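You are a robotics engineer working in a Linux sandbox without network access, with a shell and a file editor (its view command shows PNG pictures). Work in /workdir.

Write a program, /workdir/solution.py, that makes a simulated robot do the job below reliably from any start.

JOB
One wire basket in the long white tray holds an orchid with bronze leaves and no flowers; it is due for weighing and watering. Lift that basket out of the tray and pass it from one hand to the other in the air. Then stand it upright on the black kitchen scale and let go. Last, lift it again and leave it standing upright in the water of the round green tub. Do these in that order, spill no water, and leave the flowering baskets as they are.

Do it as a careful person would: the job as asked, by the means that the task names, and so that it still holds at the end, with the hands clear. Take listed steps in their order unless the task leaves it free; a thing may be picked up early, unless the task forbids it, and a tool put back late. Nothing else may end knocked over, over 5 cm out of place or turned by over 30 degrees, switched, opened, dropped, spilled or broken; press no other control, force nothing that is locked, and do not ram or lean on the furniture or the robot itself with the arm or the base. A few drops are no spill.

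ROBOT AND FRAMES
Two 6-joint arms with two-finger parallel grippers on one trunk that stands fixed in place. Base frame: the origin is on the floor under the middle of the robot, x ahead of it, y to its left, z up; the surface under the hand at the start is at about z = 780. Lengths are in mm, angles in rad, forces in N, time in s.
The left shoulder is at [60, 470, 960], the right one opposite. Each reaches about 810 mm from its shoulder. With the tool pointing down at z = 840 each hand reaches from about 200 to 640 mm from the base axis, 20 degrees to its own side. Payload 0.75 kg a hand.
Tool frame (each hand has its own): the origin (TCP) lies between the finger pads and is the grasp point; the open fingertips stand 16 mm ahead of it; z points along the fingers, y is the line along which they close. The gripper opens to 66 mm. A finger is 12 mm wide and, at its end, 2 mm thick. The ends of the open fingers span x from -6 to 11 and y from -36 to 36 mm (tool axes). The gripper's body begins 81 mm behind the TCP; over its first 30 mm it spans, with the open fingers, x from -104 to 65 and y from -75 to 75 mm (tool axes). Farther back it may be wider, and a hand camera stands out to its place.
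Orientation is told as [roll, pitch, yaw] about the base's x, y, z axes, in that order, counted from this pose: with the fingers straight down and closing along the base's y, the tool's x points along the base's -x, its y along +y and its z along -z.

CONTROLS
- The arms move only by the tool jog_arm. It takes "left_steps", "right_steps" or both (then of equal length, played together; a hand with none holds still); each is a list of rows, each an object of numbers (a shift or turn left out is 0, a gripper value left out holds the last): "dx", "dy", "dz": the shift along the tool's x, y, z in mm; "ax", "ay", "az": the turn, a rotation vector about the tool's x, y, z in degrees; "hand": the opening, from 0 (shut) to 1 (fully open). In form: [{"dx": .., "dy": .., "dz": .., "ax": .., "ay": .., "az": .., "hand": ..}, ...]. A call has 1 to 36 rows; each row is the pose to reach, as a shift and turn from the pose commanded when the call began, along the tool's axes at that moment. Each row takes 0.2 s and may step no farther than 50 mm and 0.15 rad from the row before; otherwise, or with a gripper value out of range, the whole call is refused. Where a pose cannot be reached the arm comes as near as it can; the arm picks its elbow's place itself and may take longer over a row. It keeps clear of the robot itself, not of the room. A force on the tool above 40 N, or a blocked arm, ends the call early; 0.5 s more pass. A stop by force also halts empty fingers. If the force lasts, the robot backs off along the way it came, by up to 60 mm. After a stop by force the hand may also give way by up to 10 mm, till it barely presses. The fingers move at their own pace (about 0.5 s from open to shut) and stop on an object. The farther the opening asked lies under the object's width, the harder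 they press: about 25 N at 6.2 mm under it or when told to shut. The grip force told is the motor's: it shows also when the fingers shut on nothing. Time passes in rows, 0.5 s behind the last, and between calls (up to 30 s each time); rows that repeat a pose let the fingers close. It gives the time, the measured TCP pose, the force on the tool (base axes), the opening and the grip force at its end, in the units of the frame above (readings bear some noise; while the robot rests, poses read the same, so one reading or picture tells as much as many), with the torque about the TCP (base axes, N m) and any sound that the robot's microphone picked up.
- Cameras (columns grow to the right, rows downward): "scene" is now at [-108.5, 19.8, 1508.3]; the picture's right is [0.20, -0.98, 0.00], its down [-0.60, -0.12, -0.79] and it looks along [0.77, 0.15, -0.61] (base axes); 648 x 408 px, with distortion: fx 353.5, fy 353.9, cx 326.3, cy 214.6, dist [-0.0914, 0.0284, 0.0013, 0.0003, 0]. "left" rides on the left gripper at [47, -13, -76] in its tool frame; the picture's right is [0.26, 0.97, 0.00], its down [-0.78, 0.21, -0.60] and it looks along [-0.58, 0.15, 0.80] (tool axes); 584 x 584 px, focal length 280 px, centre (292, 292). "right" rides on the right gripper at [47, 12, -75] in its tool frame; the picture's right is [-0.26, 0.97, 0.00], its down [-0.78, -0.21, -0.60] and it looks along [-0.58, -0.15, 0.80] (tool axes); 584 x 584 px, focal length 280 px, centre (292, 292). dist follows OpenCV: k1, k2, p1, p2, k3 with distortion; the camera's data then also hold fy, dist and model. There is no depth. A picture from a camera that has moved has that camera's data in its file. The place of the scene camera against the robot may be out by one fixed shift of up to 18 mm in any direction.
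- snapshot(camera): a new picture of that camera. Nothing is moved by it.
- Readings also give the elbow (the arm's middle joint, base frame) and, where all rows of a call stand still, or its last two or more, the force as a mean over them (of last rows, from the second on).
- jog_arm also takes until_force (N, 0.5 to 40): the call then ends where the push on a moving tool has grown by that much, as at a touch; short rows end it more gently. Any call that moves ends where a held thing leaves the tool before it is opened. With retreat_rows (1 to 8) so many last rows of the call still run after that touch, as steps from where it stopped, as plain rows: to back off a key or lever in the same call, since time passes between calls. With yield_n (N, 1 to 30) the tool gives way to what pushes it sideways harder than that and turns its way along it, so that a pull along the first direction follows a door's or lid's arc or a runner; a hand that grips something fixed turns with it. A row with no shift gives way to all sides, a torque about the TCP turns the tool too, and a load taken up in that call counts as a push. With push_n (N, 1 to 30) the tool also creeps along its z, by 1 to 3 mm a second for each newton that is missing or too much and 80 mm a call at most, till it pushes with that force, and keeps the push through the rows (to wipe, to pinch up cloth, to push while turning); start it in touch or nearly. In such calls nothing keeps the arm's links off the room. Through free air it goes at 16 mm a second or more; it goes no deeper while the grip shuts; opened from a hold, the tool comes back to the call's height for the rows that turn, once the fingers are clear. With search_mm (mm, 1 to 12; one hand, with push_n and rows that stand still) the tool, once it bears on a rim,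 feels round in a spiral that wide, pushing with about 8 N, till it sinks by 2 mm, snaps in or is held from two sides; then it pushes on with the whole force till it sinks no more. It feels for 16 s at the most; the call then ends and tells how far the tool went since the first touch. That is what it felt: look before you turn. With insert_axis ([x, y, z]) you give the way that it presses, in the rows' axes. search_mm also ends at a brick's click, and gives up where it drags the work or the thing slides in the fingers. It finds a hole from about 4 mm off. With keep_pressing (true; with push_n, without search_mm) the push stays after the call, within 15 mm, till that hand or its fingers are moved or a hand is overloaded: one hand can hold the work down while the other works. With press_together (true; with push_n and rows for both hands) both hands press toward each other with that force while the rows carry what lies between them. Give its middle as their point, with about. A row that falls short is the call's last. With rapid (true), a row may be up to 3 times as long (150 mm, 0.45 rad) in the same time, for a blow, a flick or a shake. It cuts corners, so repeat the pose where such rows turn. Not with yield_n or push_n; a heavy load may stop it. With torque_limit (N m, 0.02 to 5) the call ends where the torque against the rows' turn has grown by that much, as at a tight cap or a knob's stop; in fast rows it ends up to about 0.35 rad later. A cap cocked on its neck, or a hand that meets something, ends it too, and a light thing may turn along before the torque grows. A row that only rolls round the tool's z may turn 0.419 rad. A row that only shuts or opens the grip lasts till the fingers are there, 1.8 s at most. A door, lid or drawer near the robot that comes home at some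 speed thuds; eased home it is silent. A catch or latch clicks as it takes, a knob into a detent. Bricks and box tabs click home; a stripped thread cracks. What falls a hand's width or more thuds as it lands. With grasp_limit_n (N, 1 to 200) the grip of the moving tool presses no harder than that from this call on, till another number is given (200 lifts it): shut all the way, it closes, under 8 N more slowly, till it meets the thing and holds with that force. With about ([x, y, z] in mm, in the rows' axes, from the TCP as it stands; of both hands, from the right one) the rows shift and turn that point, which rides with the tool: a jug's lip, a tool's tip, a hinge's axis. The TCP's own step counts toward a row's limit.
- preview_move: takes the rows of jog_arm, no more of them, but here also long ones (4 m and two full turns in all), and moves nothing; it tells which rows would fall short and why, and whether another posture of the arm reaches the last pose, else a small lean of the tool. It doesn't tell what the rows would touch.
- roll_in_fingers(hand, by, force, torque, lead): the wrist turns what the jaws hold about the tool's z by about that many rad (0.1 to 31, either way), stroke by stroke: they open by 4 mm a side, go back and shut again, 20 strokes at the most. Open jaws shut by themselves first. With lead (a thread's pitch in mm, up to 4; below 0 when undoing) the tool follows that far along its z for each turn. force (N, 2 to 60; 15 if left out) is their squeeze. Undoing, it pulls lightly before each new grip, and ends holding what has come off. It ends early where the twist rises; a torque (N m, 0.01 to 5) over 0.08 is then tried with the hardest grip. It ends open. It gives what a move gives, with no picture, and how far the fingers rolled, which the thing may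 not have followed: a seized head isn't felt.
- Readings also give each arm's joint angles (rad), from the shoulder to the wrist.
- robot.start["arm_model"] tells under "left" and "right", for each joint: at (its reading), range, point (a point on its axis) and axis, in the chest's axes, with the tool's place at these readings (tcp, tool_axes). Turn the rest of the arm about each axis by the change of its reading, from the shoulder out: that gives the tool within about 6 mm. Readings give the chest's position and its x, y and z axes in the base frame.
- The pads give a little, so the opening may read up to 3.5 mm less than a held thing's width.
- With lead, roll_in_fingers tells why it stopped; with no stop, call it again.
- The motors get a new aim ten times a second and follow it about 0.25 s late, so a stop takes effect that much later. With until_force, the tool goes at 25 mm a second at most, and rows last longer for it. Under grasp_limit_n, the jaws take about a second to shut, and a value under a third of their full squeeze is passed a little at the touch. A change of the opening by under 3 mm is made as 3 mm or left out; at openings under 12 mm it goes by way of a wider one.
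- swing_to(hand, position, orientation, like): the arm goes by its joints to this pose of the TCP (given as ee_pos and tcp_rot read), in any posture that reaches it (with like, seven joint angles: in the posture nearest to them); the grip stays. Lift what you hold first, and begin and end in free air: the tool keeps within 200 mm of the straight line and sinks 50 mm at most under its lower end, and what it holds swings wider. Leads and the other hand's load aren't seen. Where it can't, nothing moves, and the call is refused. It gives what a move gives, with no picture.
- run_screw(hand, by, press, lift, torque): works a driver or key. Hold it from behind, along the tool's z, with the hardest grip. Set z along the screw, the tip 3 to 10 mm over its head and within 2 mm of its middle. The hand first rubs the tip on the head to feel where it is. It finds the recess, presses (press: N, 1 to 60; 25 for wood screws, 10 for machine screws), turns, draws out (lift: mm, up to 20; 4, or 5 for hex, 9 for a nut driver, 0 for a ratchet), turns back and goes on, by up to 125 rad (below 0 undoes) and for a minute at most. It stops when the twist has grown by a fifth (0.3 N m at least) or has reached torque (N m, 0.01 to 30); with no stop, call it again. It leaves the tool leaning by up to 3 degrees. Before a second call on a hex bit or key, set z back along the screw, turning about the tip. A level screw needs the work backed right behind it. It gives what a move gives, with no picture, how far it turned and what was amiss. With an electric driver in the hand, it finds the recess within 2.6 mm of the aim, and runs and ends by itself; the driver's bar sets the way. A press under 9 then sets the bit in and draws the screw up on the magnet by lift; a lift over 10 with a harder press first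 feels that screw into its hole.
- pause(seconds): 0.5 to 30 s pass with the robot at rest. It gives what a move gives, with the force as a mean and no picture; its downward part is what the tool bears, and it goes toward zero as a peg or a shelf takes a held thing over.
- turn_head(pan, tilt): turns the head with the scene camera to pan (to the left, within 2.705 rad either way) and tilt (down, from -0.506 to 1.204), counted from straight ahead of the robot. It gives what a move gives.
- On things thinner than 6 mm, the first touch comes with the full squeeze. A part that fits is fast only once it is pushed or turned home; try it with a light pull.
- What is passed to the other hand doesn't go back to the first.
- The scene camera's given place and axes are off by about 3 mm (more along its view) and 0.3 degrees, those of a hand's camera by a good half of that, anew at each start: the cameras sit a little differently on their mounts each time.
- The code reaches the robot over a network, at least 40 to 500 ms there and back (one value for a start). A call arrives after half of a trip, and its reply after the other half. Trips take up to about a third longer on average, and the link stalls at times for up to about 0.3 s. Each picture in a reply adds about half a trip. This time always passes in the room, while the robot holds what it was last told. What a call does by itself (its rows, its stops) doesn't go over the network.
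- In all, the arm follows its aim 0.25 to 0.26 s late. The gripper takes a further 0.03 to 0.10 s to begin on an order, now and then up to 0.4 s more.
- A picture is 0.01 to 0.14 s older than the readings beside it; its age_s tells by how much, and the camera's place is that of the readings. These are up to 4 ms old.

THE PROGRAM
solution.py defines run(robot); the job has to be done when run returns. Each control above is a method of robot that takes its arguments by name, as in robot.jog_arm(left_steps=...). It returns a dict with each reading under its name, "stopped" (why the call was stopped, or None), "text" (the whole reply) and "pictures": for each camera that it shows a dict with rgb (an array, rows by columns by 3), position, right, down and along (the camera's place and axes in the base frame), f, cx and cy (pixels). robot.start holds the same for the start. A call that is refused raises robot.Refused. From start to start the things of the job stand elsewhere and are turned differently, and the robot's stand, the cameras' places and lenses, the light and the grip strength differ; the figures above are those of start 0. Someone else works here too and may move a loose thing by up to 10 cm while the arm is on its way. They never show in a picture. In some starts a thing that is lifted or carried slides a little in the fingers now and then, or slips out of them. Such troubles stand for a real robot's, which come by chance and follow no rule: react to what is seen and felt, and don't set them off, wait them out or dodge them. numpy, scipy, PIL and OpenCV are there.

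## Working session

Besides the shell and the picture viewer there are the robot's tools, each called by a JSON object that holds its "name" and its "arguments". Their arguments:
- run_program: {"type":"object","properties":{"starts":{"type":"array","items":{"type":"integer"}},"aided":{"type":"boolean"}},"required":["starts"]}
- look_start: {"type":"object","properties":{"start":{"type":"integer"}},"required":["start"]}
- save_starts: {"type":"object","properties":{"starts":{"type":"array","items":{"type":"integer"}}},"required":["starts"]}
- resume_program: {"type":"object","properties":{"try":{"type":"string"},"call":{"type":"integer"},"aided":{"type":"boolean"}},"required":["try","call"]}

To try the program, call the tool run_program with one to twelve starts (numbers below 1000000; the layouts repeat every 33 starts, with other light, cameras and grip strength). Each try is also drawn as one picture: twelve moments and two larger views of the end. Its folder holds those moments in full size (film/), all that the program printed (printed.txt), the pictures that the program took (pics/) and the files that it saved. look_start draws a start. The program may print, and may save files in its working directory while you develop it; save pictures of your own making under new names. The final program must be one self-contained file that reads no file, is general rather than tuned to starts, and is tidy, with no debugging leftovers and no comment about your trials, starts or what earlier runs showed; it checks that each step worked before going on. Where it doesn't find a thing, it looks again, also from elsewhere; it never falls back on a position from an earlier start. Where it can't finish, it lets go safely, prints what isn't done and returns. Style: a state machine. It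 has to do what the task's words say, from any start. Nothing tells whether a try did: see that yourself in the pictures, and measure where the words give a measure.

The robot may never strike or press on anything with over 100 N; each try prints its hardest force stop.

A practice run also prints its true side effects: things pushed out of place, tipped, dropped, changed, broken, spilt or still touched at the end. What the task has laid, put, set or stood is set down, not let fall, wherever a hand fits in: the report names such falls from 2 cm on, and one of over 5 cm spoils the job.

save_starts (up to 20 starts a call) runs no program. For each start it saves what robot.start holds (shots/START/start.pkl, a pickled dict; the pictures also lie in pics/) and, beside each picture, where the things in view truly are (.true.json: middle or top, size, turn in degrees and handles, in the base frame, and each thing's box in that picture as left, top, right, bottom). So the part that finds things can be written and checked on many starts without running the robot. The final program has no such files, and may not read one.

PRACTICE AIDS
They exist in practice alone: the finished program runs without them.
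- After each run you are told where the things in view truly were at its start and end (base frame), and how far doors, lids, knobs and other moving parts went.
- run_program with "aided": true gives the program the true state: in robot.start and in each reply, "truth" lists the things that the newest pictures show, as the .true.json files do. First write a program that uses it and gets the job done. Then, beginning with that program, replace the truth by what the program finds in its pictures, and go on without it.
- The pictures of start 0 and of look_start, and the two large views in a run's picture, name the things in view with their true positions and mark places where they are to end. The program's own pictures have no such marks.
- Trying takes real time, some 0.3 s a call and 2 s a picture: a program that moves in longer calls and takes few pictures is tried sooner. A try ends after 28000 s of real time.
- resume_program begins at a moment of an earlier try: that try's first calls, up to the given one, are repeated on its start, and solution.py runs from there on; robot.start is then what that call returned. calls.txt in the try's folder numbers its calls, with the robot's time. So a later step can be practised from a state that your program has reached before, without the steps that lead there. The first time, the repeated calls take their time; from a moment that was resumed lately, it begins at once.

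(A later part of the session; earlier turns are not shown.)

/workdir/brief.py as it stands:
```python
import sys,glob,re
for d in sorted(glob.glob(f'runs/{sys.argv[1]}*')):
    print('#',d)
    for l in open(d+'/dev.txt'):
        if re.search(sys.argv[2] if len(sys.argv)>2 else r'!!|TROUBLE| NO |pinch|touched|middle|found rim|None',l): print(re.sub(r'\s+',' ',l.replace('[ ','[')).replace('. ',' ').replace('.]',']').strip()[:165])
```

{"name": "run_program", "arguments": {"starts": [6,8,10,11,12,13], "aided": true}}

```text
start 6: the program ran to its end; ended at 179 s after 126 calls; force stops 0; side effects: none; picture: runs/014_start6/film.png
truly, at the start (base frame, mm): bronze wing basket middle [758.0, 371.0, 914.0], turned -91.0 degrees; kitchen scale pan top [378.0, 70.0, 798.0], turned -90.0 degrees; soak tub top [480.0, -150.0, 784.0], turned -90.0 degrees; kitchen scale tare button middle [274.0, 15.0, 799.0], slid to -0.0 (shut 0.0, open 2.0); kitchen scale middle [360.0, 70.0, 789.0], turned -90.0 degrees; soaking tub middle [480.0, -150.0, 831.0], turned -90.0 degrees; feed meter middle [530.0, 135.0, 788.0], turned -90.0 degrees; long orchid leaf middle [657.0, -244.0, 927.0], turned to -0.0 degrees (shut -60.0, open 70.0); long orchid leaf middle [689.0, -211.0, 938.0], turned to 0.0 degrees (shut -60.0, open 70.0); long orchid leaf middle [747.0, -139.0, 1049.0], turned to -0.0 degrees (shut -60.0, open 70.0); long orchid leaf middle [708.0, -230.0, 945.0], turned to 0.0 degrees (shut -60.0, open 70.0); long orchid leaf middle [725.0, -196.0, 938.0], turned to 0.0 degrees (shut -60.0, open 70.0); long orchid leaf middle [726.0, -239.0, 943.0], turned to 0.1 degrees (shut -60.0, open 70.0); long orchid leaf middle [783.0, -129.0,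 1003.0], turned to 0.0 degrees (shut -60.0, open 70.0); long orchid leaf middle [779.0, -150.0, 1000.0], turned to 0.0 degrees (shut -60.0, open 70.0); lava stone middle [668.0, 717.0, 829.0], turned -105.0 degrees
truly, at the end (base frame, mm): bronze wing basket middle [492.0, -150.0, 913.0], turned -142.0 degrees; kitchen scale pan top [378.0, 70.0, 798.0], turned -90.0 degrees; soak tub top [480.0, -150.0, 784.0], turned -90.0 degrees; bronze wing label middle [485.0, -158.0, 927.0], turned to -1.3 degrees (shut -35.0, open 50.0); soaking tub middle [480.0, -150.0, 831.0], turned -90.0 degrees; long orchid leaf middle [657.0, -244.0, 927.0], turned to -0.0 degrees (shut -60.0, open 70.0); bronze wing orchid middle [488.0, -153.0, 848.0], turned -142.0 degrees; long orchid leaf middle [689.0, -211.0, 938.0], turned to 0.0 degrees (shut -60.0, open 70.0); long orchid leaf middle [708.0, -230.0, 945.0], turned to 0.0 degrees (shut -60.0, open 70.0); long orchid leaf middle [747.0, -139.0, 1049.0], turned to -0.0 degrees (shut -60.0, open 70.0); long orchid leaf middle [726.0, -239.0, 943.0], turned to 0.1 degrees (shut -60.0, open 70.0); long orchid leaf middle [725.0, -196.0, 938.0], turned to 0.0 degrees (shut -60.0, open 70.0); spiral notebook middle [380.0, -447.0, 787.0], turned -90.0 degrees; long orchid leaf middle [779.0, -150.0, 1000.0], turned to 0.0 degrees (shut -60.0, open 70.0); kitchen scale tare button middle [274.0, 15.0, 799.0], slid to -0.0 (shut 0.0, open 2.0); feed meter middle [530.0, 135.0, 788.0], turned -90.0 degrees
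truly, parts that move: kitchen scale tare button slides from 0 (shut) to 2 (open) mm: -0 at the start, -0 to -0 on the way, -0 at the end; long orchid leaf turns from -60 (shut) to 70 (open) degrees: -0 at the start, -0 to -0 on the way, -0 at the end; long orchid leaf turns from -60 (shut) to 70 (open) degrees: 0 at the start, 0 to 0 on the way, 0 at the end; long orchid leaf turns from -60 (shut) to 70 (open) degrees: -0 at the start, -0 to -0 on the way, -0 at the end; long orchid leaf turns from -60 (shut) to 70 (open) degrees: 0 at the start, 0 to 0 on the way, 0 at the end; long orchid leaf turns from -60 (shut) to 70 (open) degrees: 0 at the start, 0 to 0 on the way, 0 at the end; long orchid leaf turns from -60 (shut) to 70 (open) degrees: 0.1 at the start, 0.1 to 0.1 on the way, 0.1 at the end; long orchid leaf turns from -60 (shut) to 70 (open) degrees: 0 at the start, 0 to 0 on the way, 0 at the end
lift: stopped in row 10 (right hand): the held thing left the tool; the commanded pose is now the measured one
The basket has been passed, weighed and stands in the tub.

start 8: the program ran to its end; ended at 376 s after 214 calls; force stops 2, the hardest at 40 N; side effects: none; picture: runs/014_start8/film.png
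truly, at the start (base frame, mm): bronze wing basket middle [797.0, 372.0, 914.0], turned -140.0 degrees; kitchen scale pan top [378.0, 70.0, 798.0], turned -90.0 degrees; soak tub top [480.0, -150.0, 784.0], turned -90.0 degrees; kitchen scale tare button middle [274.0, 15.0, 799.0], slid to -0.0 (shut 0.0, open 2.0); soaking tub middle [480.0, -150.0, 831.0], turned -90.0 degrees; kitchen scale middle [360.0, 70.0, 789.0], turned -90.0 degrees; long orchid leaf middle [657.0, -244.0, 927.0], turned to -0.0 degrees (shut -60.0, open 70.0); feed meter middle [530.0, 136.0, 788.0], turned -90.0 degrees; long orchid leaf middle [689.0, -211.0, 938.0], turned to 0.0 degrees (shut -60.0, open 70.0); long orchid leaf middle [708.0, -230.0, 945.0], turned to 0.0 degrees (shut -60.0, open 70.0); long orchid leaf middle [747.0, -139.0, 1049.0], turned to -0.0 degrees (shut -60.0, open 70.0); long orchid leaf middle [725.0, -196.0, 938.0], turned to 0.0 degrees (shut -60.0, open 70.0); long orchid leaf middle [726.0, -239.0, 943.0], turned to 0.1 degrees (shut -60.0, open 70.0); long orchid leaf middle [779.0, -150.0, 1000.0], turned to 0.0 degrees (shut -60.0, open 70.0); long orchid leaf middle [783.0, -129.0, 1003.0], turned to 0.0 degrees (shut -60.0, open 70.0); dead leaf middle [669.0, -253.0, 782.0], turned 25.0 degrees
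truly, at the end (base frame, mm): bronze wing basket middle [454.0, -165.0, 913.0], turned -137.0 degrees; kitchen scale pan top [378.0, 70.0, 798.0], turned -90.0 degrees; bronze wing label middle [446.0, -168.0, 927.0], turned to -6.0 degrees (shut -35.0, open 50.0); bronze wing orchid middle [458.0, -159.0, 857.0], turned -138.0 degrees; soaking tub middle [480.0, -150.0, 831.0], turned -90.0 degrees; long orchid leaf middle [657.0, -244.0, 927.0], turned to -0.0 degrees (shut -60.0, open 70.0); long orchid leaf middle [689.0, -211.0, 938.0], turned to 0.0 degrees (shut -60.0, open 70.0); long orchid leaf middle [708.0, -230.0, 945.0], turned to 0.0 degrees (shut -60.0, open 70.0); long orchid leaf middle [747.0, -139.0, 1049.0], turned to -0.0 degrees (shut -60.0, open 70.0); spiral notebook middle [380.0, -446.0, 787.0], turned -90.0 degrees; long orchid leaf middle [726.0, -239.0, 943.0], turned to 0.1 degrees (shut -60.0, open 70.0); long orchid leaf middle [725.0, -196.0, 938.0], turned to 0.0 degrees (shut -60.0, open 70.0); feed meter middle [530.0, 136.0, 788.0], turned -90.0 degrees; kitchen scale middle [360.0, 70.0, 789.0], turned -90.0 degrees; kitchen scale tare button middle [274.0, 15.0, 799.0], slid to -0.0 (shut 0.0, open 2.0); long orchid leaf middle [779.0, -150.0, 1000.0], turned to 0.0 degrees (shut -60.0, open 70.0)
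truly, parts that move: kitchen scale tare button slides from 0 (shut) to 2 (open) mm: -0 at the start, -0 to -0 on the way, -0 at the end; long orchid leaf turns from -60 (shut) to 70 (open) degrees: -0 at the start, -0 to -0 on the way, -0 at the end; long orchid leaf turns from -60 (shut) to 70 (open) degrees: 0 at the start, 0 to 0 on the way, 0 at the end; long orchid leaf turns from -60 (shut) to 70 (open) degrees: 0 at the start, 0 to 0 on the way, 0 at the end; long orchid leaf turns from -60 (shut) to 70 (open) degrees: -0 at the start, -0 to -0 on the way, -0 at the end; long orchid leaf turns from -60 (shut) to 70 (open) degrees: 0 at the start, 0 to 0 on the way, 0 at the end; long orchid leaf turns from -60 (shut) to 70 (open) degrees: 0.1 at the start, 0.1 to 0.1 on the way, 0.1 at the end; long orchid leaf turns from -60 (shut) to 70 (open) degrees: 0 at the start, 0 to 0 on the way, 0 at the end
hand_over: stopped in row 4 (left hand): the held thing left the tool; the commanded pose is now the measured one
hand_over: stopped in row 3 (left hand): the held thing left the tool; the commanded pose is now the measured one
hand_over: stopped in row 3 (right hand): the force on the tool passed its limit at 40 N (the readings are from after the stop); the commanded pose is now the measured one
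The basket has been passed, weighed and stands in the tub.

start 10: the program ran to its end; ended at 228 s after 170 calls; force stops 0; side effects: none; picture: runs/014_start10/film.png
truly, at the start (base frame, mm): bronze wing basket middle [775.0, 349.0, 914.0], turned 98.0 degrees; kitchen scale pan top [378.0, 70.0, 798.0], turned -90.0 degrees; soak tub top [480.0, -150.0, 784.0], turned -90.0 degrees; kitchen scale tare button middle [274.0, 15.0, 799.0], slid to -0.0 (shut 0.0, open 2.0); soaking tub middle [480.0, -150.0, 831.0], turned -90.0 degrees; kitchen scale middle [360.0, 70.0, 789.0], turned -90.0 degrees; long orchid leaf middle [657.0, -244.0, 927.0], turned to -0.0 degrees (shut -60.0, open 70.0); feed meter middle [530.0, 136.0, 788.0], turned -90.0 degrees; long orchid leaf middle [689.0, -211.0, 938.0], turned to 0.0 degrees (shut -60.0, open 70.0); long orchid leaf middle [708.0, -230.0, 945.0], turned to 0.0 degrees (shut -60.0, open 70.0); long orchid leaf middle [747.0, -139.0, 1049.0], turned to -0.0 degrees (shut -60.0, open 70.0); long orchid leaf middle [725.0, -196.0, 938.0], turned to 0.0 degrees (shut -60.0, open 70.0); long orchid leaf middle [726.0, -239.0, 943.0], turned to 0.1 degrees (shut -60.0, open 70.0); spiral notebook middle [380.0, -446.0, 787.0], turned -90.0 degrees; long orchid leaf middle [779.0, -150.0, 1000.0], turned to 0.0 degrees (shut -60.0, open 70.0); long orchid leaf middle [783.0, -129.0, 1003.0], turned to 0.0 degrees (shut -60.0, open 70.0)
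truly, at the end (base frame, mm): bronze wing basket middle [484.0, -155.0, 913.0], turned -28.0 degrees; kitchen scale pan top [378.0, 70.0, 798.0], turned -90.0 degrees; soak tub top [480.0, -150.0, 784.0], turned -90.0 degrees; bronze wing label middle [492.0, -159.0, 927.0], turned to -2.5 degrees (shut -35.0, open 50.0); kitchen scale middle [360.0, 70.0, 789.0], turned -90.0 degrees; long orchid leaf middle [657.0, -244.0, 927.0], turned to -0.0 degrees (shut -60.0, open 70.0); kitchen scale tare button middle [274.0, 15.0, 799.0], slid to -0.0 (shut 0.0, open 2.0); feed meter middle [530.0, 136.0, 788.0], turned -90.0 degrees; long orchid leaf middle [689.0, -211.0, 938.0], turned to 0.0 degrees (shut -60.0, open 70.0); long orchid leaf middle [708.0, -230.0, 945.0], turned to 0.0 degrees (shut -60.0, open 70.0); bronze wing orchid middle [481.0, -153.0, 854.0], turned -28.0 degrees; soaking tub middle [480.0, -150.0, 831.0], turned -90.0 degrees; long orchid leaf middle [747.0, -139.0, 1049.0], turned to -0.0 degrees (shut -60.0, open 70.0); plant mister trigger middle [565.0, -546.0, 960.0], turned to -0.0 degrees (shut 0.0, open 20.0); long orchid leaf middle [726.0, -239.0, 943.0], turned to 0.1 degrees (shut -60.0, open 70.0); long orchid leaf middle [725.0, -196.0, 938.0], turned to 0.0 degrees (shut -60.0, open 70.0)
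truly, parts that move: kitchen scale tare button slides from 0 (shut) to 2 (open) mm: -0 at the start, -0 to -0 on the way, -0 at the end; long orchid leaf turns from -60 (shut) to 70 (open) degrees: -0 at the start, -0 to -0 on the way, -0 at the end; long orchid leaf turns from -60 (shut) to 70 (open) degrees: 0 at the start, 0 to 0 on the way, 0 at the end; long orchid leaf turns from -60 (shut) to 70 (open) degrees: 0 at the start, 0 to 0 on the way, 0 at the end; long orchid leaf turns from -60 (shut) to 70 (open) degrees: -0 at the start, -0 to -0 on the way, -0 at the end; long orchid leaf turns from -60 (shut) to 70 (open) degrees: 0 at the start, 0 to 0 on the way, 0 at the end; long orchid leaf turns from -60 (shut) to 70 (open) degrees: 0.1 at the start, 0.1 to 0.1 on the way, 0.1 at the end; long orchid leaf turns from -60 (shut) to 70 (open) degrees: 0 at the start, 0 to 0 on the way, 0 at the end
hand_over: stopped in row 1 (right hand): the held thing left the tool; the commanded pose is now the measured one
The basket has been passed, weighed and stands in the tub.

start 11: the program ran to its end; ended at 174 s after 119 calls; force stops 0; side effects: none; picture: runs/014_start11/film.png
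truly, at the start (base frame, mm): bronze wing basket middle [727.0, 294.0, 914.0], turned -133.0 degrees; kitchen scale pan top [428.0, 20.0, 798.0], turned -90.0 degrees; soak tub top [530.0, -200.0, 784.0], turned -90.0 degrees; kitchen scale tare button middle [324.0, -35.0, 799.0], slid to -0.0 (shut 0.0, open 2.0); kitchen scale middle [410.0, 20.0, 789.0], turned -90.0 degrees; soaking tub middle [530.0, -200.0, 831.0], turned -90.0 degrees; feed meter key middle [580.0, 24.0, 797.0], slid to -0.0 (shut 0.0, open 2.0); feed meter middle [580.0, 86.0, 788.0], turned -90.0 degrees; long orchid leaf middle [707.0, -294.0, 927.0], turned to -0.0 degrees (shut -60.0, open 70.0); long orchid leaf middle [739.0, -261.0, 938.0], turned to 0.0 degrees (shut -60.0, open 70.0)
truly, at the end (base frame, mm): bronze wing basket middle [547.0, -212.0, 913.0], turned -151.0 degrees; kitchen scale pan top [428.0, 20.0, 798.0], turned -90.0 degrees; soak tub top [530.0, -200.0, 784.0], turned -90.0 degrees; bronze wing label middle [538.0, -214.0, 927.0], turned to -4.8 degrees (shut -35.0, open 50.0); soaking tub middle [530.0, -200.0, 831.0], turned -90.0 degrees; long orchid leaf middle [707.0, -294.0, 927.0], turned to -0.0 degrees (shut -60.0, open 70.0); bronze wing orchid middle [544.0, -214.0, 848.0], turned -151.0 degrees; long orchid leaf middle [739.0, -261.0, 938.0], turned to 0.0 degrees (shut -60.0, open 70.0); long orchid leaf middle [758.0, -280.0, 945.0], turned to 0.0 degrees (shut -60.0, open 70.0); long orchid leaf middle [797.0, -189.0, 1049.0], turned to -0.0 degrees (shut -60.0, open 70.0); long orchid leaf middle [776.0, -289.0, 943.0], turned to 0.1 degrees (shut -60.0, open 70.0); long orchid leaf middle [775.0, -246.0, 938.0], turned to 0.0 degrees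 (shut -60.0, open 70.0); plant mister trigger middle [615.0, -596.0, 960.0], turned to -0.0 degrees (shut 0.0, open 20.0); spiral notebook middle [430.0, -496.0, 787.0], turned -90.0 degrees; kitchen scale tare button middle [324.0, -35.0, 799.0], slid to -0.0 (shut 0.0, open 2.0); long orchid leaf middle [829.0, -200.0, 1000.0], turned to 0.0 degrees (shut -60.0, open 70.0)
truly, parts that move: kitchen scale tare button slides from 0 (shut) to 2 (open) mm: -0 at the start, -0 to -0 on the way, -0 at the end; feed meter key slides from 0 (shut) to 2 (open) mm: -0 at the start, -0 to -0 on the way, -0 at the end; long orchid leaf turns from -60 (shut) to 70 (open) degrees: -0 at the start, -0 to -0 on the way, -0 at the end; long orchid leaf turns from -60 (shut) to 70 (open) degrees: 0 at the start, 0 to 0 on the way, 0 at the end; long orchid leaf turns from -60 (shut) to 70 (open) degrees: 0 at the start, 0 to 0 on the way, 0 at the end; long orchid leaf turns from -60 (shut) to 70 (open) degrees: -0 at the start, -0 to -0 on the way, -0 at the end; long orchid leaf turns from -60 (shut) to 70 (open) degrees: 0.1 at the start, 0.1 to 0.1 on the way, 0.1 at the end; long orchid leaf turns from -60 (shut) to 70 (open) degrees: 0 at the start, 0 to 0 on the way, 0 at the end
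The basket has been passed, weighed and stands in the tub.

start 12: the program ran to its end; ended at 198 s after 119 calls; force stops 0; side effects: none; picture: runs/014_start12/film.png
truly, at the start (base frame, mm): bronze wing basket middle [775.0, 264.0, 914.0], turned -119.0 degrees; kitchen scale pan top [478.0, 20.0, 798.0], turned -90.0 degrees; soak tub top [580.0, -200.0, 784.0], turned -90.0 degrees; kitchen scale tare button middle [374.0, -35.0, 799.0], slid to -0.0 (shut 0.0, open 2.0); kitchen scale middle [460.0, 20.0, 789.0], turned -90.0 degrees; soaking tub middle [580.0, -200.0, 831.0], turned -90.0 degrees
truly, at the end (base frame, mm): bronze wing basket middle [554.0, -209.0, 913.0], turned -144.0 degrees; kitchen scale pan top [478.0, 20.0, 798.0], turned -90.0 degrees; bronze wing label middle [545.0, -212.0, 927.0], turned to -5.7 degrees (shut -35.0, open 50.0); bronze wing orchid middle [559.0, -204.0, 856.0], turned -145.0 degrees; soaking tub middle [580.0, -200.0, 831.0], turned -90.0 degrees; long orchid leaf middle [757.0, -294.0, 927.0], turned to -0.0 degrees (shut -60.0, open 70.0); long orchid leaf middle [789.0, -261.0, 938.0], turned to 0.0 degrees (shut -60.0, open 70.0); long orchid leaf middle [808.0, -280.0, 945.0], turned to 0.0 degrees (shut -60.0, open 70.0); long orchid leaf middle [847.0, -189.0, 1049.0], turned to -0.0 degrees (shut -60.0, open 70.0); long orchid leaf middle [826.0, -289.0, 943.0], turned to 0.1 degrees (shut -60.0, open 70.0); long orchid leaf middle [825.0, -246.0, 938.0], turned to 0.0 degrees (shut -60.0, open 70.0); spiral notebook middle [480.0, -496.0, 787.0], turned -90.0 degrees; kitchen scale tare button middle [374.0, -35.0, 799.0], slid to -0.0 (shut 0.0, open 2.0); long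 orchid leaf middle [879.0, -200.0, 1000.0], turned to 0.0 degrees (shut -60.0, open 70.0)
truly, parts that move: kitchen scale tare button slides from 0 (shut) to 2 (open) mm: -0 at the start, -0 to -0 on the way, -0 at the end; long orchid leaf turns from -60 (shut) to 70 (open) degrees: -0 at the start, -0 to -0 on the way, -0 at the end; long orchid leaf turns from -60 (shut) to 70 (open) degrees: 0 at the start, 0 to 0 on the way, 0 at the end; long orchid leaf turns from -60 (shut) to 70 (open) degrees: 0 at the start, 0 to 0 on the way, 0 at the end; plant mister trigger turns from 0 (shut) to 20 (open) degrees: -0 at the start, -0 to -0 on the way, -0 at the end; long orchid leaf turns from -60 (shut) to 70 (open) degrees: 0.1 at the start, 0.1 to 0.1 on the way, 0.1 at the end; long orchid leaf turns from -60 (shut) to 70 (open) degrees: -0 at the start, -0 to -0 on the way, -0 at the end; long orchid leaf turns from -60 (shut) to 70 (open) degrees: 0 at the start, 0 to 0 on the way, 0 at the end
The basket has been passed, weighed and stands in the tub.

start 13: the program ran to its end; ended at 180 s after 122 calls; force stops 0; side effects: none; picture: runs/014_start13/film.png
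truly, at the start (base frame, mm): bronze wing basket middle [751.0, 275.0, 914.0], turned 159.0 degrees; kitchen scale pan top [428.0, -30.0, 798.0], turned -90.0 degrees; soak tub top [530.0, -250.0, 784.0], turned -90.0 degrees; kitchen scale tare button middle [324.0, -85.0, 799.0], slid to -0.0 (shut 0.0, open 2.0); kitchen scale middle [410.0, -30.0, 789.0], turned -90.0 degrees; soaking tub middle [530.0, -250.0, 831.0], turned -90.0 degrees; feed meter key middle [580.0, -26.0, 797.0], slid to -0.0 (shut 0.0, open 2.0)
truly, at the end (base frame, mm): bronze wing basket middle [532.0, -257.0, 913.0], turned 37.0 degrees; kitchen scale pan top [428.0, -30.0, 798.0], turned -90.0 degrees; soak tub top [530.0, -250.0, 784.0], turned -90.0 degrees; bronze wing label middle [539.0, -250.0, 927.0], turned to -2.3 degrees (shut -35.0, open 50.0); long orchid leaf middle [707.0, -344.0, 927.0], turned to -0.0 degrees (shut -60.0, open 70.0); bronze wing orchid middle [532.0, -258.0, 851.0], turned 38.0 degrees; soaking tub middle [530.0, -250.0, 831.0], turned -90.0 degrees; long orchid leaf middle [739.0, -311.0, 938.0], turned to 0.0 degrees (shut -60.0, open 70.0); long orchid leaf middle [758.0, -330.0, 945.0], turned to 0.0 degrees (shut -60.0, open 70.0); long orchid leaf middle [797.0, -239.0, 1049.0], turned to -0.0 degrees (shut -60.0, open 70.0); long orchid leaf middle [776.0, -339.0, 943.0], turned to 0.1 degrees (shut -60.0, open 70.0); long orchid leaf middle [775.0, -296.0, 938.0], turned to 0.0 degrees (shut -60.0, open 70.0); plant mister trigger middle [615.0, -646.0, 960.0], turned to -0.0 degrees (shut 0.0, open 20.0); spiral notebook middle [430.0, -546.0, 787.0], turned -90.0 degrees; long orchid leaf middle [829.0, -250.0, 1000.0], turned to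 0.0 degrees (shut -60.0, open 70.0); long orchid leaf middle [833.0, -229.0, 1003.0], turned to 0.0 degrees (shut -60.0, open 70.0)
truly, parts that move: kitchen scale tare button slides from 0 (shut) to 2 (open) mm: -0 at the start, -0 to -0 on the way, -0 at the end; feed meter key slides from 0 (shut) to 2 (open) mm: -0 at the start, -0 to -0 on the way, -0 at the end; long orchid leaf turns from -60 (shut) to 70 (open) degrees: -0 at the start, -0 to -0 on the way, -0 at the end; long orchid leaf turns from -60 (shut) to 70 (open) degrees: 0 at the start, 0 to 0 on the way, 0 at the end; long orchid leaf turns from -60 (shut) to 70 (open) degrees: 0 at the start, 0 to 0 on the way, 0 at the end; long orchid leaf turns from -60 (shut) to 70 (open) degrees: -0 at the start, -0 to -0 on the way, -0 at the end; long orchid leaf turns from -60 (shut) to 70 (open) degrees: 0 at the start, 0 to 0 on the way, 0 at the end; long orchid leaf turns from -60 (shut) to 70 (open) degrees: 0.1 at the start, 0.1 to 0.1 on the way, 0.1 at the end
The basket has been passed, weighed and stands in the tub.
```

```bash
cd /workdir && python3 brief.py 014_start6; cat runs/014_start8/dev.txt | cut -c1-200 | sed 's/  */ /g'; python3 brief.py 014_start1
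```

```text
# runs/014_start6
pinch test True 6.4 gap 1.9
[16] found rim [402.5 65 872.9] 0.16 err [4.5 6 ] TRUE [388 61 1100] yaw -107 tilt 2 foot 876
touched True at -0.8 shift [-9.8 -15.6 0 ] 7 6 7 8 4 7 6 9 6 6 7 0 0
[20] found rim [377.5 85 798 ] 0.41 err [-1.5 11 ] TRUE [370 73 1021] yaw -105 tilt 0 foot 798
!! 87 jog_arm stopped in row 10 (right hand): the held thing left the tool; the commanded pose is now th []
TROUBLE stopped in row 10 (right hand): the held thing left the tool; the commanded pose is now the measured one
touched True at 0.5 shift [ 3.5 -27.7 -1.6] 5 4 7 6 6 6 6 6 7 6 6 6 5 6 6 6 6 6 6 5 6 5 4 1 0
off the middle [6.8 -1.9 -1.3]
== prepare t=0 call 0 gaps 66.1 66.1 N 0.0 0.1
 [0] found scale [385.5 72.5 798. ] 0.78 err [7.5 2.5] TRUE [ 789. 370. 1007.] yaw -95 tilt 0 foot 784
 [1] found tub [ 485. -152.5 784. ] 0.76 0.96 err [ 5. -2.5] TRUE [ 789. 370. 1007.] yaw -95 tilt 0 foot 784
== locate t=5 call 4 gaps 66.1 66.1 N 0.1 0.0
 [2] found basket [815. 372.5 784. ] 0.00 err [18. 0.5] 
== approach t=8 call 6 gaps 66.1 66.1 N 0.0 0.1
 [3] L ok 0.85 4 [ 797.8 417. 1007.5] d48 tool [ 17.5 45.3 131.5] yaw 91 up [-1.7 -2.2] head -8 gap 66.1 TRUE [ 789. 370. 1007.] yaw -95 tilt 0 foot 784
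== grasp t=16 call 9 gaps 66.1 66.1 N 0.0 0.1
 [4] L ok 0.86 6 [ 800.1 409.3 1016.7] d12 tool [-6.2 -3.9 95.4] yaw -89 up [-0.4 -0.7] head -24 gap 66.1 TRUE [ 789. 370. 1007.] yaw -95 tilt 0 foot 784
 [5] L ok 0.86 41 [ 798. 403.7 1014.8] d6 tool [-3.8 -7.6 32.4] yaw -90 up [-0.1 -0.1] head -24 gap 66.1 TRUE [ 789. 370. 1007.] yaw -95 tilt 0 foot 784
 [6] L ok 0.76 33 [ 797.8 399.5 1014.6] d4 tool [-13.2 -4.6 -9.4] yaw -90 up [-0.6 0.6] head -24 gap 66.1 TRUE [ 789. 370. 1007.] yaw -95 tilt 0 foot 784
 [7] L ok 0.78 33 [ 797.8 399.2 1014.5] d0 tool [-12.8 -0.9 -11.9] yaw -90 up [-1.2 1. ] head -24 gap 66.1 TRUE [ 789. 370. 1007.] yaw -95 tilt 0 foot 784
== lift t=34 call 18 gaps 20.7 66.1 N 21.0 0.0
== present t=39 call 20 gaps 20.7 66.1 N 20.6 0.1
== fold t=39 call 20 gaps 20.7 66.1 N 20.6 0.1
!! 24 jog_arm stopped in row 4 (left hand): the force on the tool passed its limit at 40 N (the readings []
== present t=67 call 29 gaps 20.7 66.1 N 20.4 0.1
 [8] L ok 0.51 14 [ 584.5 288.5 1116. ] d5 tool [-13.6 -3.2 -12.4] yaw -134 up [ 3.6 -5.4] head -86 gap 20.7 TRUE [ 573. 267. 1104.] yaw 219 tilt 8 foot 872
== take t=79 call 34 gaps 20.7 66.1 N 20.7 0.0
 [9] R ok 0.57 24 [ 336.5 26.2 1074.5] d50 tool [ 11.5 37.3 107.9] yaw -125 up [-0.3 -0.3] head 62 gap 66.1 TRUE [ 356. 23. 1075.] yaw -128 tilt 3 foot 848
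 [10] R ok 0.65 22 [ 340.9 27.3 1080.5] d8 tool [ 6.4 -4.4 77.8] yaw -127 up [0.3 0.3] head 62 gap 66.1 TRUE [ 356. 23. 1074.] yaw -128 tilt 3 foot 847
 [11] R ok 0.58 17 [ 342.5 27.9 1078.6] d3 tool [22.6 -0.1 39.4] yaw -127 up [0.8 1.1] head 61 gap 66.1 TRUE [ 356. 23. 1074.] yaw -128 tilt 3 foot 846
 [12] R ok 0.63 15 [ 343.3 29.2 1076.5] d3 tool [31.8 -0.1 5.7] yaw -127 up [ 0.1 -0.2] head 62 gap 66.1 TRUE [ 356. 23. 1073.] yaw -128 tilt 3 foot 845
 [13] R ok 0.64 16 [ 344.2 28.7 1076.2] d1 tool [33.2 -0.4 4.2] yaw -125 up [-1.6 -2.5] head 62 gap 66.1 TRUE [ 356. 23. 1072.] yaw -128 tilt 4 foot 845
== hand_over t=102 call 47 gaps 20.2 2.2 N 16.0 32.6
 [14] L ok 0.51 16 [ 381.4 41.6 1074.9] d1 tool [-12.8 -2.1 -12.4] yaw -112 up [ 3.5 -1.1] head -71 gap 20.2 TRUE [ 358. 22. 1072.] yaw -116 tilt 5 foot 843
!! 54 jog_arm stopped in row 4 (left hand): the held thing left the tool; the commanded pose is now the []
 TROUBLE stopped in row 4 (left hand): the held thing left the tool; the commanded pose is now the measured one 
== recover t=116 call 54 gaps 35.6 2.2 N 2.0 33.4
 [15] L ok 0.56 18 [ 383.7 41.5 1071.6] d8 tool [ -5.5 -1.8 -12.4] yaw -122 up [-0.7 5.4] head -71 gap 35.6 TRUE [ 358. 26. 1064.] yaw -127 tilt 5 foot 836
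== lift t=124 call 57 gaps 35.6 66.1 N 1.5 0.0
 [16] L ok 0.55 17 [ 382.6 43.5 1094.9] d7 tool [ -6.5 -1.9 -12.4] yaw -122 up [-0.5 4.9] head -71 gap 35.6 TRUE [ 358. 28. 1087.] yaw -126 tilt 5 foot 859
== present t=127 call 59 gaps 35.6 66.1 N 1.5 0.0
 [17] L ok 0.56 18 [ 382.3 43.5 1095.6] d6 tool [ -7.2 -2.1 -12.4] yaw -121 up [-0.7 5.1] head -71 gap 35.6 TRUE [ 358. 28. 1087.] yaw -126 tilt 5 foot 860
 [18] L ok 0.55 18 [ 383.9 41.2 1070.1] d1 tool [ -6. -1.7 -12.4] yaw -121 up [-0.5 5. ] head -71 gap 35.6 TRUE [ 358. 26. 1062.] yaw -126 tilt 5 foot 834
== take t=133 call 63 gaps 35.6 66.1 N 1.2 0.2
 [19] R ok 0.57 17 [ 343.4 28.9 1062.6] d46 tool [ 54.8 40.7 110.2] yaw -124 up [-3.2 5.1] head 60 gap 66.1 TRUE [ 358. 26. 1061.] yaw -126 tilt 5 foot 832
 [20] R ok 0.63 20 [ 342.9 30.5 1065.7] d4 tool [ 7.9 -4.3 76. ] yaw -125 up [-3.3 4.4] head 62 gap 66.1 TRUE [ 358. 26. 1060.] yaw -127 tilt 5 foot 831
 [21] R ok 0.53 14 [ 343.7 30.6 1064.1] d2 tool [23.8 -8. 37.1] yaw -125 up [-3.3 4.4] head 63 gap 66.1 TRUE [ 358. 26. 1059.] yaw -127 tilt 5 foot 831
 [22] R ok 0.44 9 [ 346.8 32.8 1062.8] d4 tool [31.6 -5.2 6.9] yaw -127 up [-2.2 5.3] head 62 gap 66.1 TRUE [ 358. 26. 1059.] yaw -127 tilt 5 foot 830
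 [23] R ok 0.44 9 [ 347. 32.8 1062.5] d0 tool [33.2 -3.1 3.4] yaw -127 up [-1.5 6.1] head 62 gap 66.1 TRUE [ 358. 26. 1058.] yaw -127 tilt 5 foot 830
== hand_over t=152 call 74 gaps 38.1 3.1 N 16.2 33.3
 [24] L ok 0.57 22 [ 383.4 41.9 1066.5] d1 tool [ -7.3 -3.1 -12.4] yaw -111 up [0.6 4.9] head -71 gap 38.1 TRUE [ 358. 27. 1058.] yaw -117 tilt 5 foot 829
!! 79 jog_arm stopped in row 3 (left hand): the held thing left the tool; the commanded pose is now the []
 TROUBLE stopped in row 3 (left hand): the held thing left the tool; the commanded pose is now the measured one 
== recover t=161 call 79 gaps 35.8 2.0 N 0.1 33.0
 [25] L ok 0.61 21 [ 383.9 42.5 1066.9] d1 tool [ -8.2 -2. -12.4] yaw -118 up [-0.6 5. ] head -71 gap 35.8 TRUE [ 357. 29. 1056.] yaw -123 tilt 5 foot 828
== lift t=167 call 82 gaps 35.8 66.1 N 1.2 0.0
 [26] L ok 0.61 22 [ 383.1 43.6 1103.2] d2 tool [ -8.9 -2.5 -12.4] yaw -118 up [-1.2 5.8] head -71 gap 35.8 TRUE [ 358. 30. 1092.] yaw -123 tilt 5 foot 864
== present t=170 call 84 gaps 35.8 66.1 N 0.9 0.1
 [27] L ok 0.60 22 [ 383.3 43.8 1103.7] d2 tool [ -9.4 -2.3 -12.4] yaw -118 up [-1.2 5.9] head -71 gap 35.8 TRUE [ 358. 30. 1093.] yaw -123 tilt 5 foot 865
 [28] L ok 0.59 21 [ 384.2 42.1 1104.6] d0 tool [ -9.2 -2.6 -12.4] yaw -117 up [-2.1 5.7] head -71 gap 35.8 TRUE [ 359. 29. 1093.] yaw -122 tilt 5 foot 866
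 [29] L ok 0.58 21 [ 383.9 42.1 1071.2] d1 tool [ -8.7 -2.2 -12.4] yaw -117 up [-1.9 5.9] head -71 gap 35.8 TRUE [ 358. 29. 1060.] yaw -123 tilt 5 foot 833
== take t=178 call 89 gaps 35.8 66.1 N 1.3 0.1
 [30] R ok 0.52 18 [ 339.3 32. 1059.2] d51 tool [ 25.6 33.5 111.1] yaw -120 up [-2.8 6.7] head 62 gap 66.1 TRUE [ 357. 29. 1059.] yaw -123 tilt 5 foot 831
 [31] R ok 0.61 18 [ 342.4 32.9 1064.3] d6 tool [ 8.4 -3.6 75.3] yaw -121 up [-3.4 5.6] head 62 gap 66.1 TRUE [ 357. 29. 1058.] yaw -123 tilt 5 foot 830
 [32] R ok 0.52 15 [ 344.6 34.2 1062.8] d3 tool [23.7 -7.4 39. ] yaw -122 up [-3.9 5.1] head 62 gap 66.1 TRUE [ 357. 29. 1057.] yaw -123 tilt 5 foot 830
 [33] R ok 0.42 9 [ 344.9 33.9 1060.6] d2 tool [33.4 -2.9 3.5] yaw -119 up [-4.6 3.5] head 62 gap 66.1 TRUE [ 357. 29. 1057.] yaw -123 tilt 5 foot 829
 [34] R ok 0.42 9 [ 345.2 34.2 1060.1] d1 tool [33.2 -3.1 3.5] yaw -119 up [-4.3 4. ] head 62 gap 66.1 TRUE [ 357. 29. 1056.] yaw -123 tilt 5 foot 828
== hand_over t=196 call 100 gaps 37.0 4.5 N 4.8 33.0
 [35] L ok 0.60 22 [ 382.4 42.3 1067.2] d1 tool [ -8.9 -3.2 -12.4] yaw -112 up [-1.4 4.8] head -71 gap 37.0 TRUE [ 356. 31. 1055.] yaw -118 tilt 5 foot 827
!! 107 jog_arm stopped in row 3 (right hand): the force on the tool passed its limit at 40 N (the reading []
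 TROUBLE stopped in row 3 (right hand): the force on the tool passed its limit at 40 N (the readings are from after the stop); the commanded pose is now the measured one 
== recover t=206 call 107 gaps 37.8 3.9 N 13.1 32.8
== lift t=212 call 109 gaps 37.5 66.1 N 11.3 0.0
== present t=216 call 111 gaps 37.2 66.1 N 11.4 0.1
 [36] L ok 0.57 20 [ 383.7 44.9 1106.3] d2 tool [-10.2 -3.9 -12.4] yaw -112 up [-1.9 5.8] head -70 gap 37.2 TRUE [ 358. 33. 1092.] yaw -117 tilt 5 foot 864
== take t=221 call 114 gaps 37.0 66.1 N 6.5 0.1
 [37] R ok 0.54 17 [ 336.8 31.8 1060.6] d53 tool [ 30.7 34. 108.8] yaw -115 up [-2.6 7.5] head 63 gap 66.1 TRUE [ 355. 30. 1061.] yaw -118 tilt 6 foot 832
 [38] R ok 0.56 19 [ 339.5 30.8 1065.9] d6 tool [ 7.7 0.7 72.8] yaw -115 up [-4.1 4.9] head 61 gap 66.1 TRUE [ 355. 30. 1060.] yaw -118 tilt 6 foot 831
 [39] R ok 0.53 17 [ 340.9 32.7 1064.6] d3 tool [22.9 -5.1 38.7] yaw -115 up [-3.5 5.4] head 62 gap 66.1 TRUE [ 355. 30. 1059.] yaw -118 tilt 6 foot 830
 [40] R ok 0.39 8 [ 342.8 34.6 1063.1] d3 tool [32.5 -5.4 6. ] yaw -116 up [-2.7 5.8] head 62 gap 66.1 TRUE [ 355. 30. 1059.] yaw -118 tilt 6 foot 830
 [41] R ok 0.40 9 [ 343.3 35. 1062.4] d1 tool [32.8 -3.3 3.4] yaw -116 up [-2.7 6. ] head 62 gap 66.1 TRUE [ 355. 30. 1058.] yaw -118 tilt 6 foot 829
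== hand_over t=238 call 125 gaps 37.2 4.2 N 6.8 33.2
 [42] L ok 0.62 22 [ 382.4 41.6 1071. ] d1 tool [ -9.5 -3.5 -12.4] yaw -112 up [-0.4 5.5] head -71 gap 37.2 TRUE [ 355. 30. 1058.] yaw -117 tilt 6 foot 829
 [43] L ok 0.58 21 [ 384.3 44.7 1081.4] d11 tool [ -8.2 -4. -13.9] yaw -111 up [-0.8 6.7] head -70 gap 37.8 TRUE [ 358. 32. 1069.] yaw -116 tilt 6 foot 840
 pinch test False -2.0 gap 3.6 
 [44] L ok 0.58 28 [ 387.9 48.9 1110.7] d30 tool [-1.8 5.7 96.5] yaw -100 up [1.3 1.3] head -71 gap 65.8 TRUE [ 356. 26. 1100.] yaw -107 tilt 3 foot 873
== weigh t=260 call 137 gaps 65.8 2.2 N 0.0 33.2
 [45] found rim [335. 20. 882.5] 0.24 err [-24. -7.] TRUE [ 355. 26. 1101.] yaw -107 tilt 3 foot 874
 [46] found scale [385.5 72.5 798. ] 0.70 err [7.5 2.5] TRUE [ 409. 80. 1110.] yaw -106 tilt 3 foot 884
 touched True at 5.5 shift [17.3 9.1 0. ] 5 6 5 7 8 7 6 7 5 7 5 0 0
 [47] R ok 0.60 23 [ 385.5 73.2 1026.9] d13 tool [ 20.8 15.9 103.7] yaw -104 up [-3.5 1. ] head 59 gap 65.8 TRUE [ 403. 71. 1021.] yaw -106 tilt 0 foot 798
 [48] found scale [385.5 72.5 798. ] 0.72 err [7.5 2.5] TRUE [ 403. 71. 1021.] yaw -106 tilt 0 foot 798
 [49] found rim [410. 70. 798.] 0.29 err [-2. -2.] TRUE [ 403. 71. 1021.] yaw -106 tilt 0 foot 798
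== grasp t=300 call 165 gaps 65.8 65.8 N 0.0 0.0
 [50] R ok 0.81 37 [ 384.3 78.1 1029.8] d6 tool [12.4 5.5 86.1] yaw -105 up [-3.6 0.3] head 39 gap 65.8 TRUE [ 403. 71. 1021.] yaw -106 tilt 0 foot 798
 [51] R ok 0.84 37 [ 386.9 78.6 1029.6] d3 tool [ 3.3 -23.6 34.1] yaw -104 up [-4.3 0.2] head 44 gap 65.8 TRUE [ 404. 71. 1021.] yaw -106 tilt 0 foot 798
 [52] R ok 0.74 33 [ 388.4 78.2 1027.5] d3 tool [ -9.8 -1.1 -11.4] yaw -105 up [-4.4 0.8] head 39 gap 65.8 TRUE [ 404. 71. 1021.] yaw -106 tilt 0 foot 798
== lift t=318 call 175 gaps 65.8 18.8 N 0.1 6.7
== soak t=322 call 177 gaps 65.8 18.8 N 0.1 6.6
 [53] found tub [ 482.5 -150. 784. ] 0.57 0.69 err [2.5 0. ] TRUE [ 478. -157. 1141.] yaw -98 tilt 7 foot 910
 touched True at 3.0 shift [-15.5 4.3 5.9] 7 6 6 7 4 6 5 5 6 7 5 6 6 8 4 7 5 5 5 6 4 0 0
 [54] R ok 0.88 41 [ 428.2 -155.9 1011.8] d29 tool [13.7 14.6 70.4] yaw -90 up [-3.2 0.8] head 38 gap 66.1 TRUE [ 446. -168. 1007.] yaw -92 tilt 0 foot 784
== finish t=369 call 211 gaps 65.8 66.1 N 0.1 0.1
 [55] found tub [ 485. -152.5 784. ] 0.65 0.59 TRUE [ 446. -168. 1007.] yaw -92 tilt 0 foot 784
 off the middle [-32.9 -4.5 -1.1] 
# runs/014_start10
pinch test True 6.8 gap 2.0
!! 56 jog_arm stopped in row 1 (right hand): the held thing left the tool; the commanded pose is now the []
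TROUBLE stopped in row 1 (right hand): the held thing left the tool; the commanded pose is now the measured one
[20] found rim [397.5 115 919 ] 0.18 err [-5.5 12 ] TRUE [415 97 1148] yaw 38 tilt 3 foot 923
touched True at -5.1 shift [9.4 -8.3 0 ] 7 3 6 7 6 6 6 5 6 6 6 7 7 6 5 6 6 6 5 6 5 6 6 6 6 6 6 6 7 6 6 6 6 8 4 6 0 0
[24] found rim [375 67.5 798 ] 0.42 err [-5 5.5] TRUE [388 57 1021] yaw 38 tilt 0 foot 798
touched True at -5.5 shift [7.7 -3.8 -7.6] 6 5 6 6 6 5 5 7 6 5 6 6 6 6 7 6 5 6 6 6 6 4 0 -0
off the middle [-1.3 -4.1 -0.3]
# runs/014_start11
pinch test True 7.1 gap 1.8
[16] found rim [375 -17.5 869.5] 0.19 err [-18 -0.5] TRUE [384 -20 1086] yaw -108 tilt 2 foot 861
touched True at 5.4 shift [31.9 -11.5 0 ] 5 6 4 7 7 6 6 5 5 0 1
[20] found rim [462.5 25 798 ] 0.26 err [3.5 0 ] TRUE [451 24 1021] yaw -106 tilt 0 foot 798
touched True at -4.8 shift [12.8 -16.3 -2.9] 6 6 6 6 6 6 7 6 7 6 6 5 5 7 5 7 6 6 5 6 6 0 0
off the middle [5.4 -6.8 -7.6]
# runs/014_start12
[14] L NO 0.38 6 [412.8 1.6 1087.6] d24 tool [-27.9 -0.1 -11.9] yaw -112 up [-7.7 1.8] head -71 gap 35.6 TRUE [432 8 1096] yaw -110 tilt 3 foot 870
pinch test False -1.4 gap 1.9
[15] L NO 0.38 16 [406.7 -10 1092.1] d31 tool [ 6.2 -8.9 105.1] yaw -156 up [-20.8 -6.7] head -71 gap 65.6 TRUE [431 7 1096] yaw -110 tilt 3 foot 870
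[16] found rim [437.5 5 866.6] 0.26 err [2.5 -1 ] TRUE [430 7 1097] yaw -110 tilt 3 foot 871
touched True at -4.7 shift [-10.3 11.2 0 ] 4 6 8 4 6 7 5 6 7 5 1 0
[20] found rim [480 12.5 798 ] 0.31 err [-2 -3.5] TRUE [473 16 1021] yaw -111 tilt 0 foot 798
touched True at 4.2 shift [-16 10 -6.6] 6 6 7 6 4 6 6 6 7 6 6 6 6 6 7 6 5 6 7 6 2 0
off the middle [-26.2 2.4 6.1]
# runs/014_start13
pinch test True 12.4 gap 2.1
[17] found rim [382.5 -5 867.5] 0.31 err [1.5 10 ] TRUE [386 -16 1090] yaw 113 tilt 4 foot 862
touched True at 2.7 shift [-4.8 -21.5 0 ] 6 3 6 7 6 6 6 5 7 2 0
[21] found rim [447.5 -20 798 ] 0.30 err [5.5 8 ] TRUE [450 -26 1021] yaw 85 tilt 0 foot 798
touched True at 1.4 shift [-13.4 -15.4 2.1] 5 7 7 6 7 5 6 6 6 6 6 6 6 4 8 5 6 6 8 5 5 0 0
off the middle [-0.8 -4.4 0.1]
```

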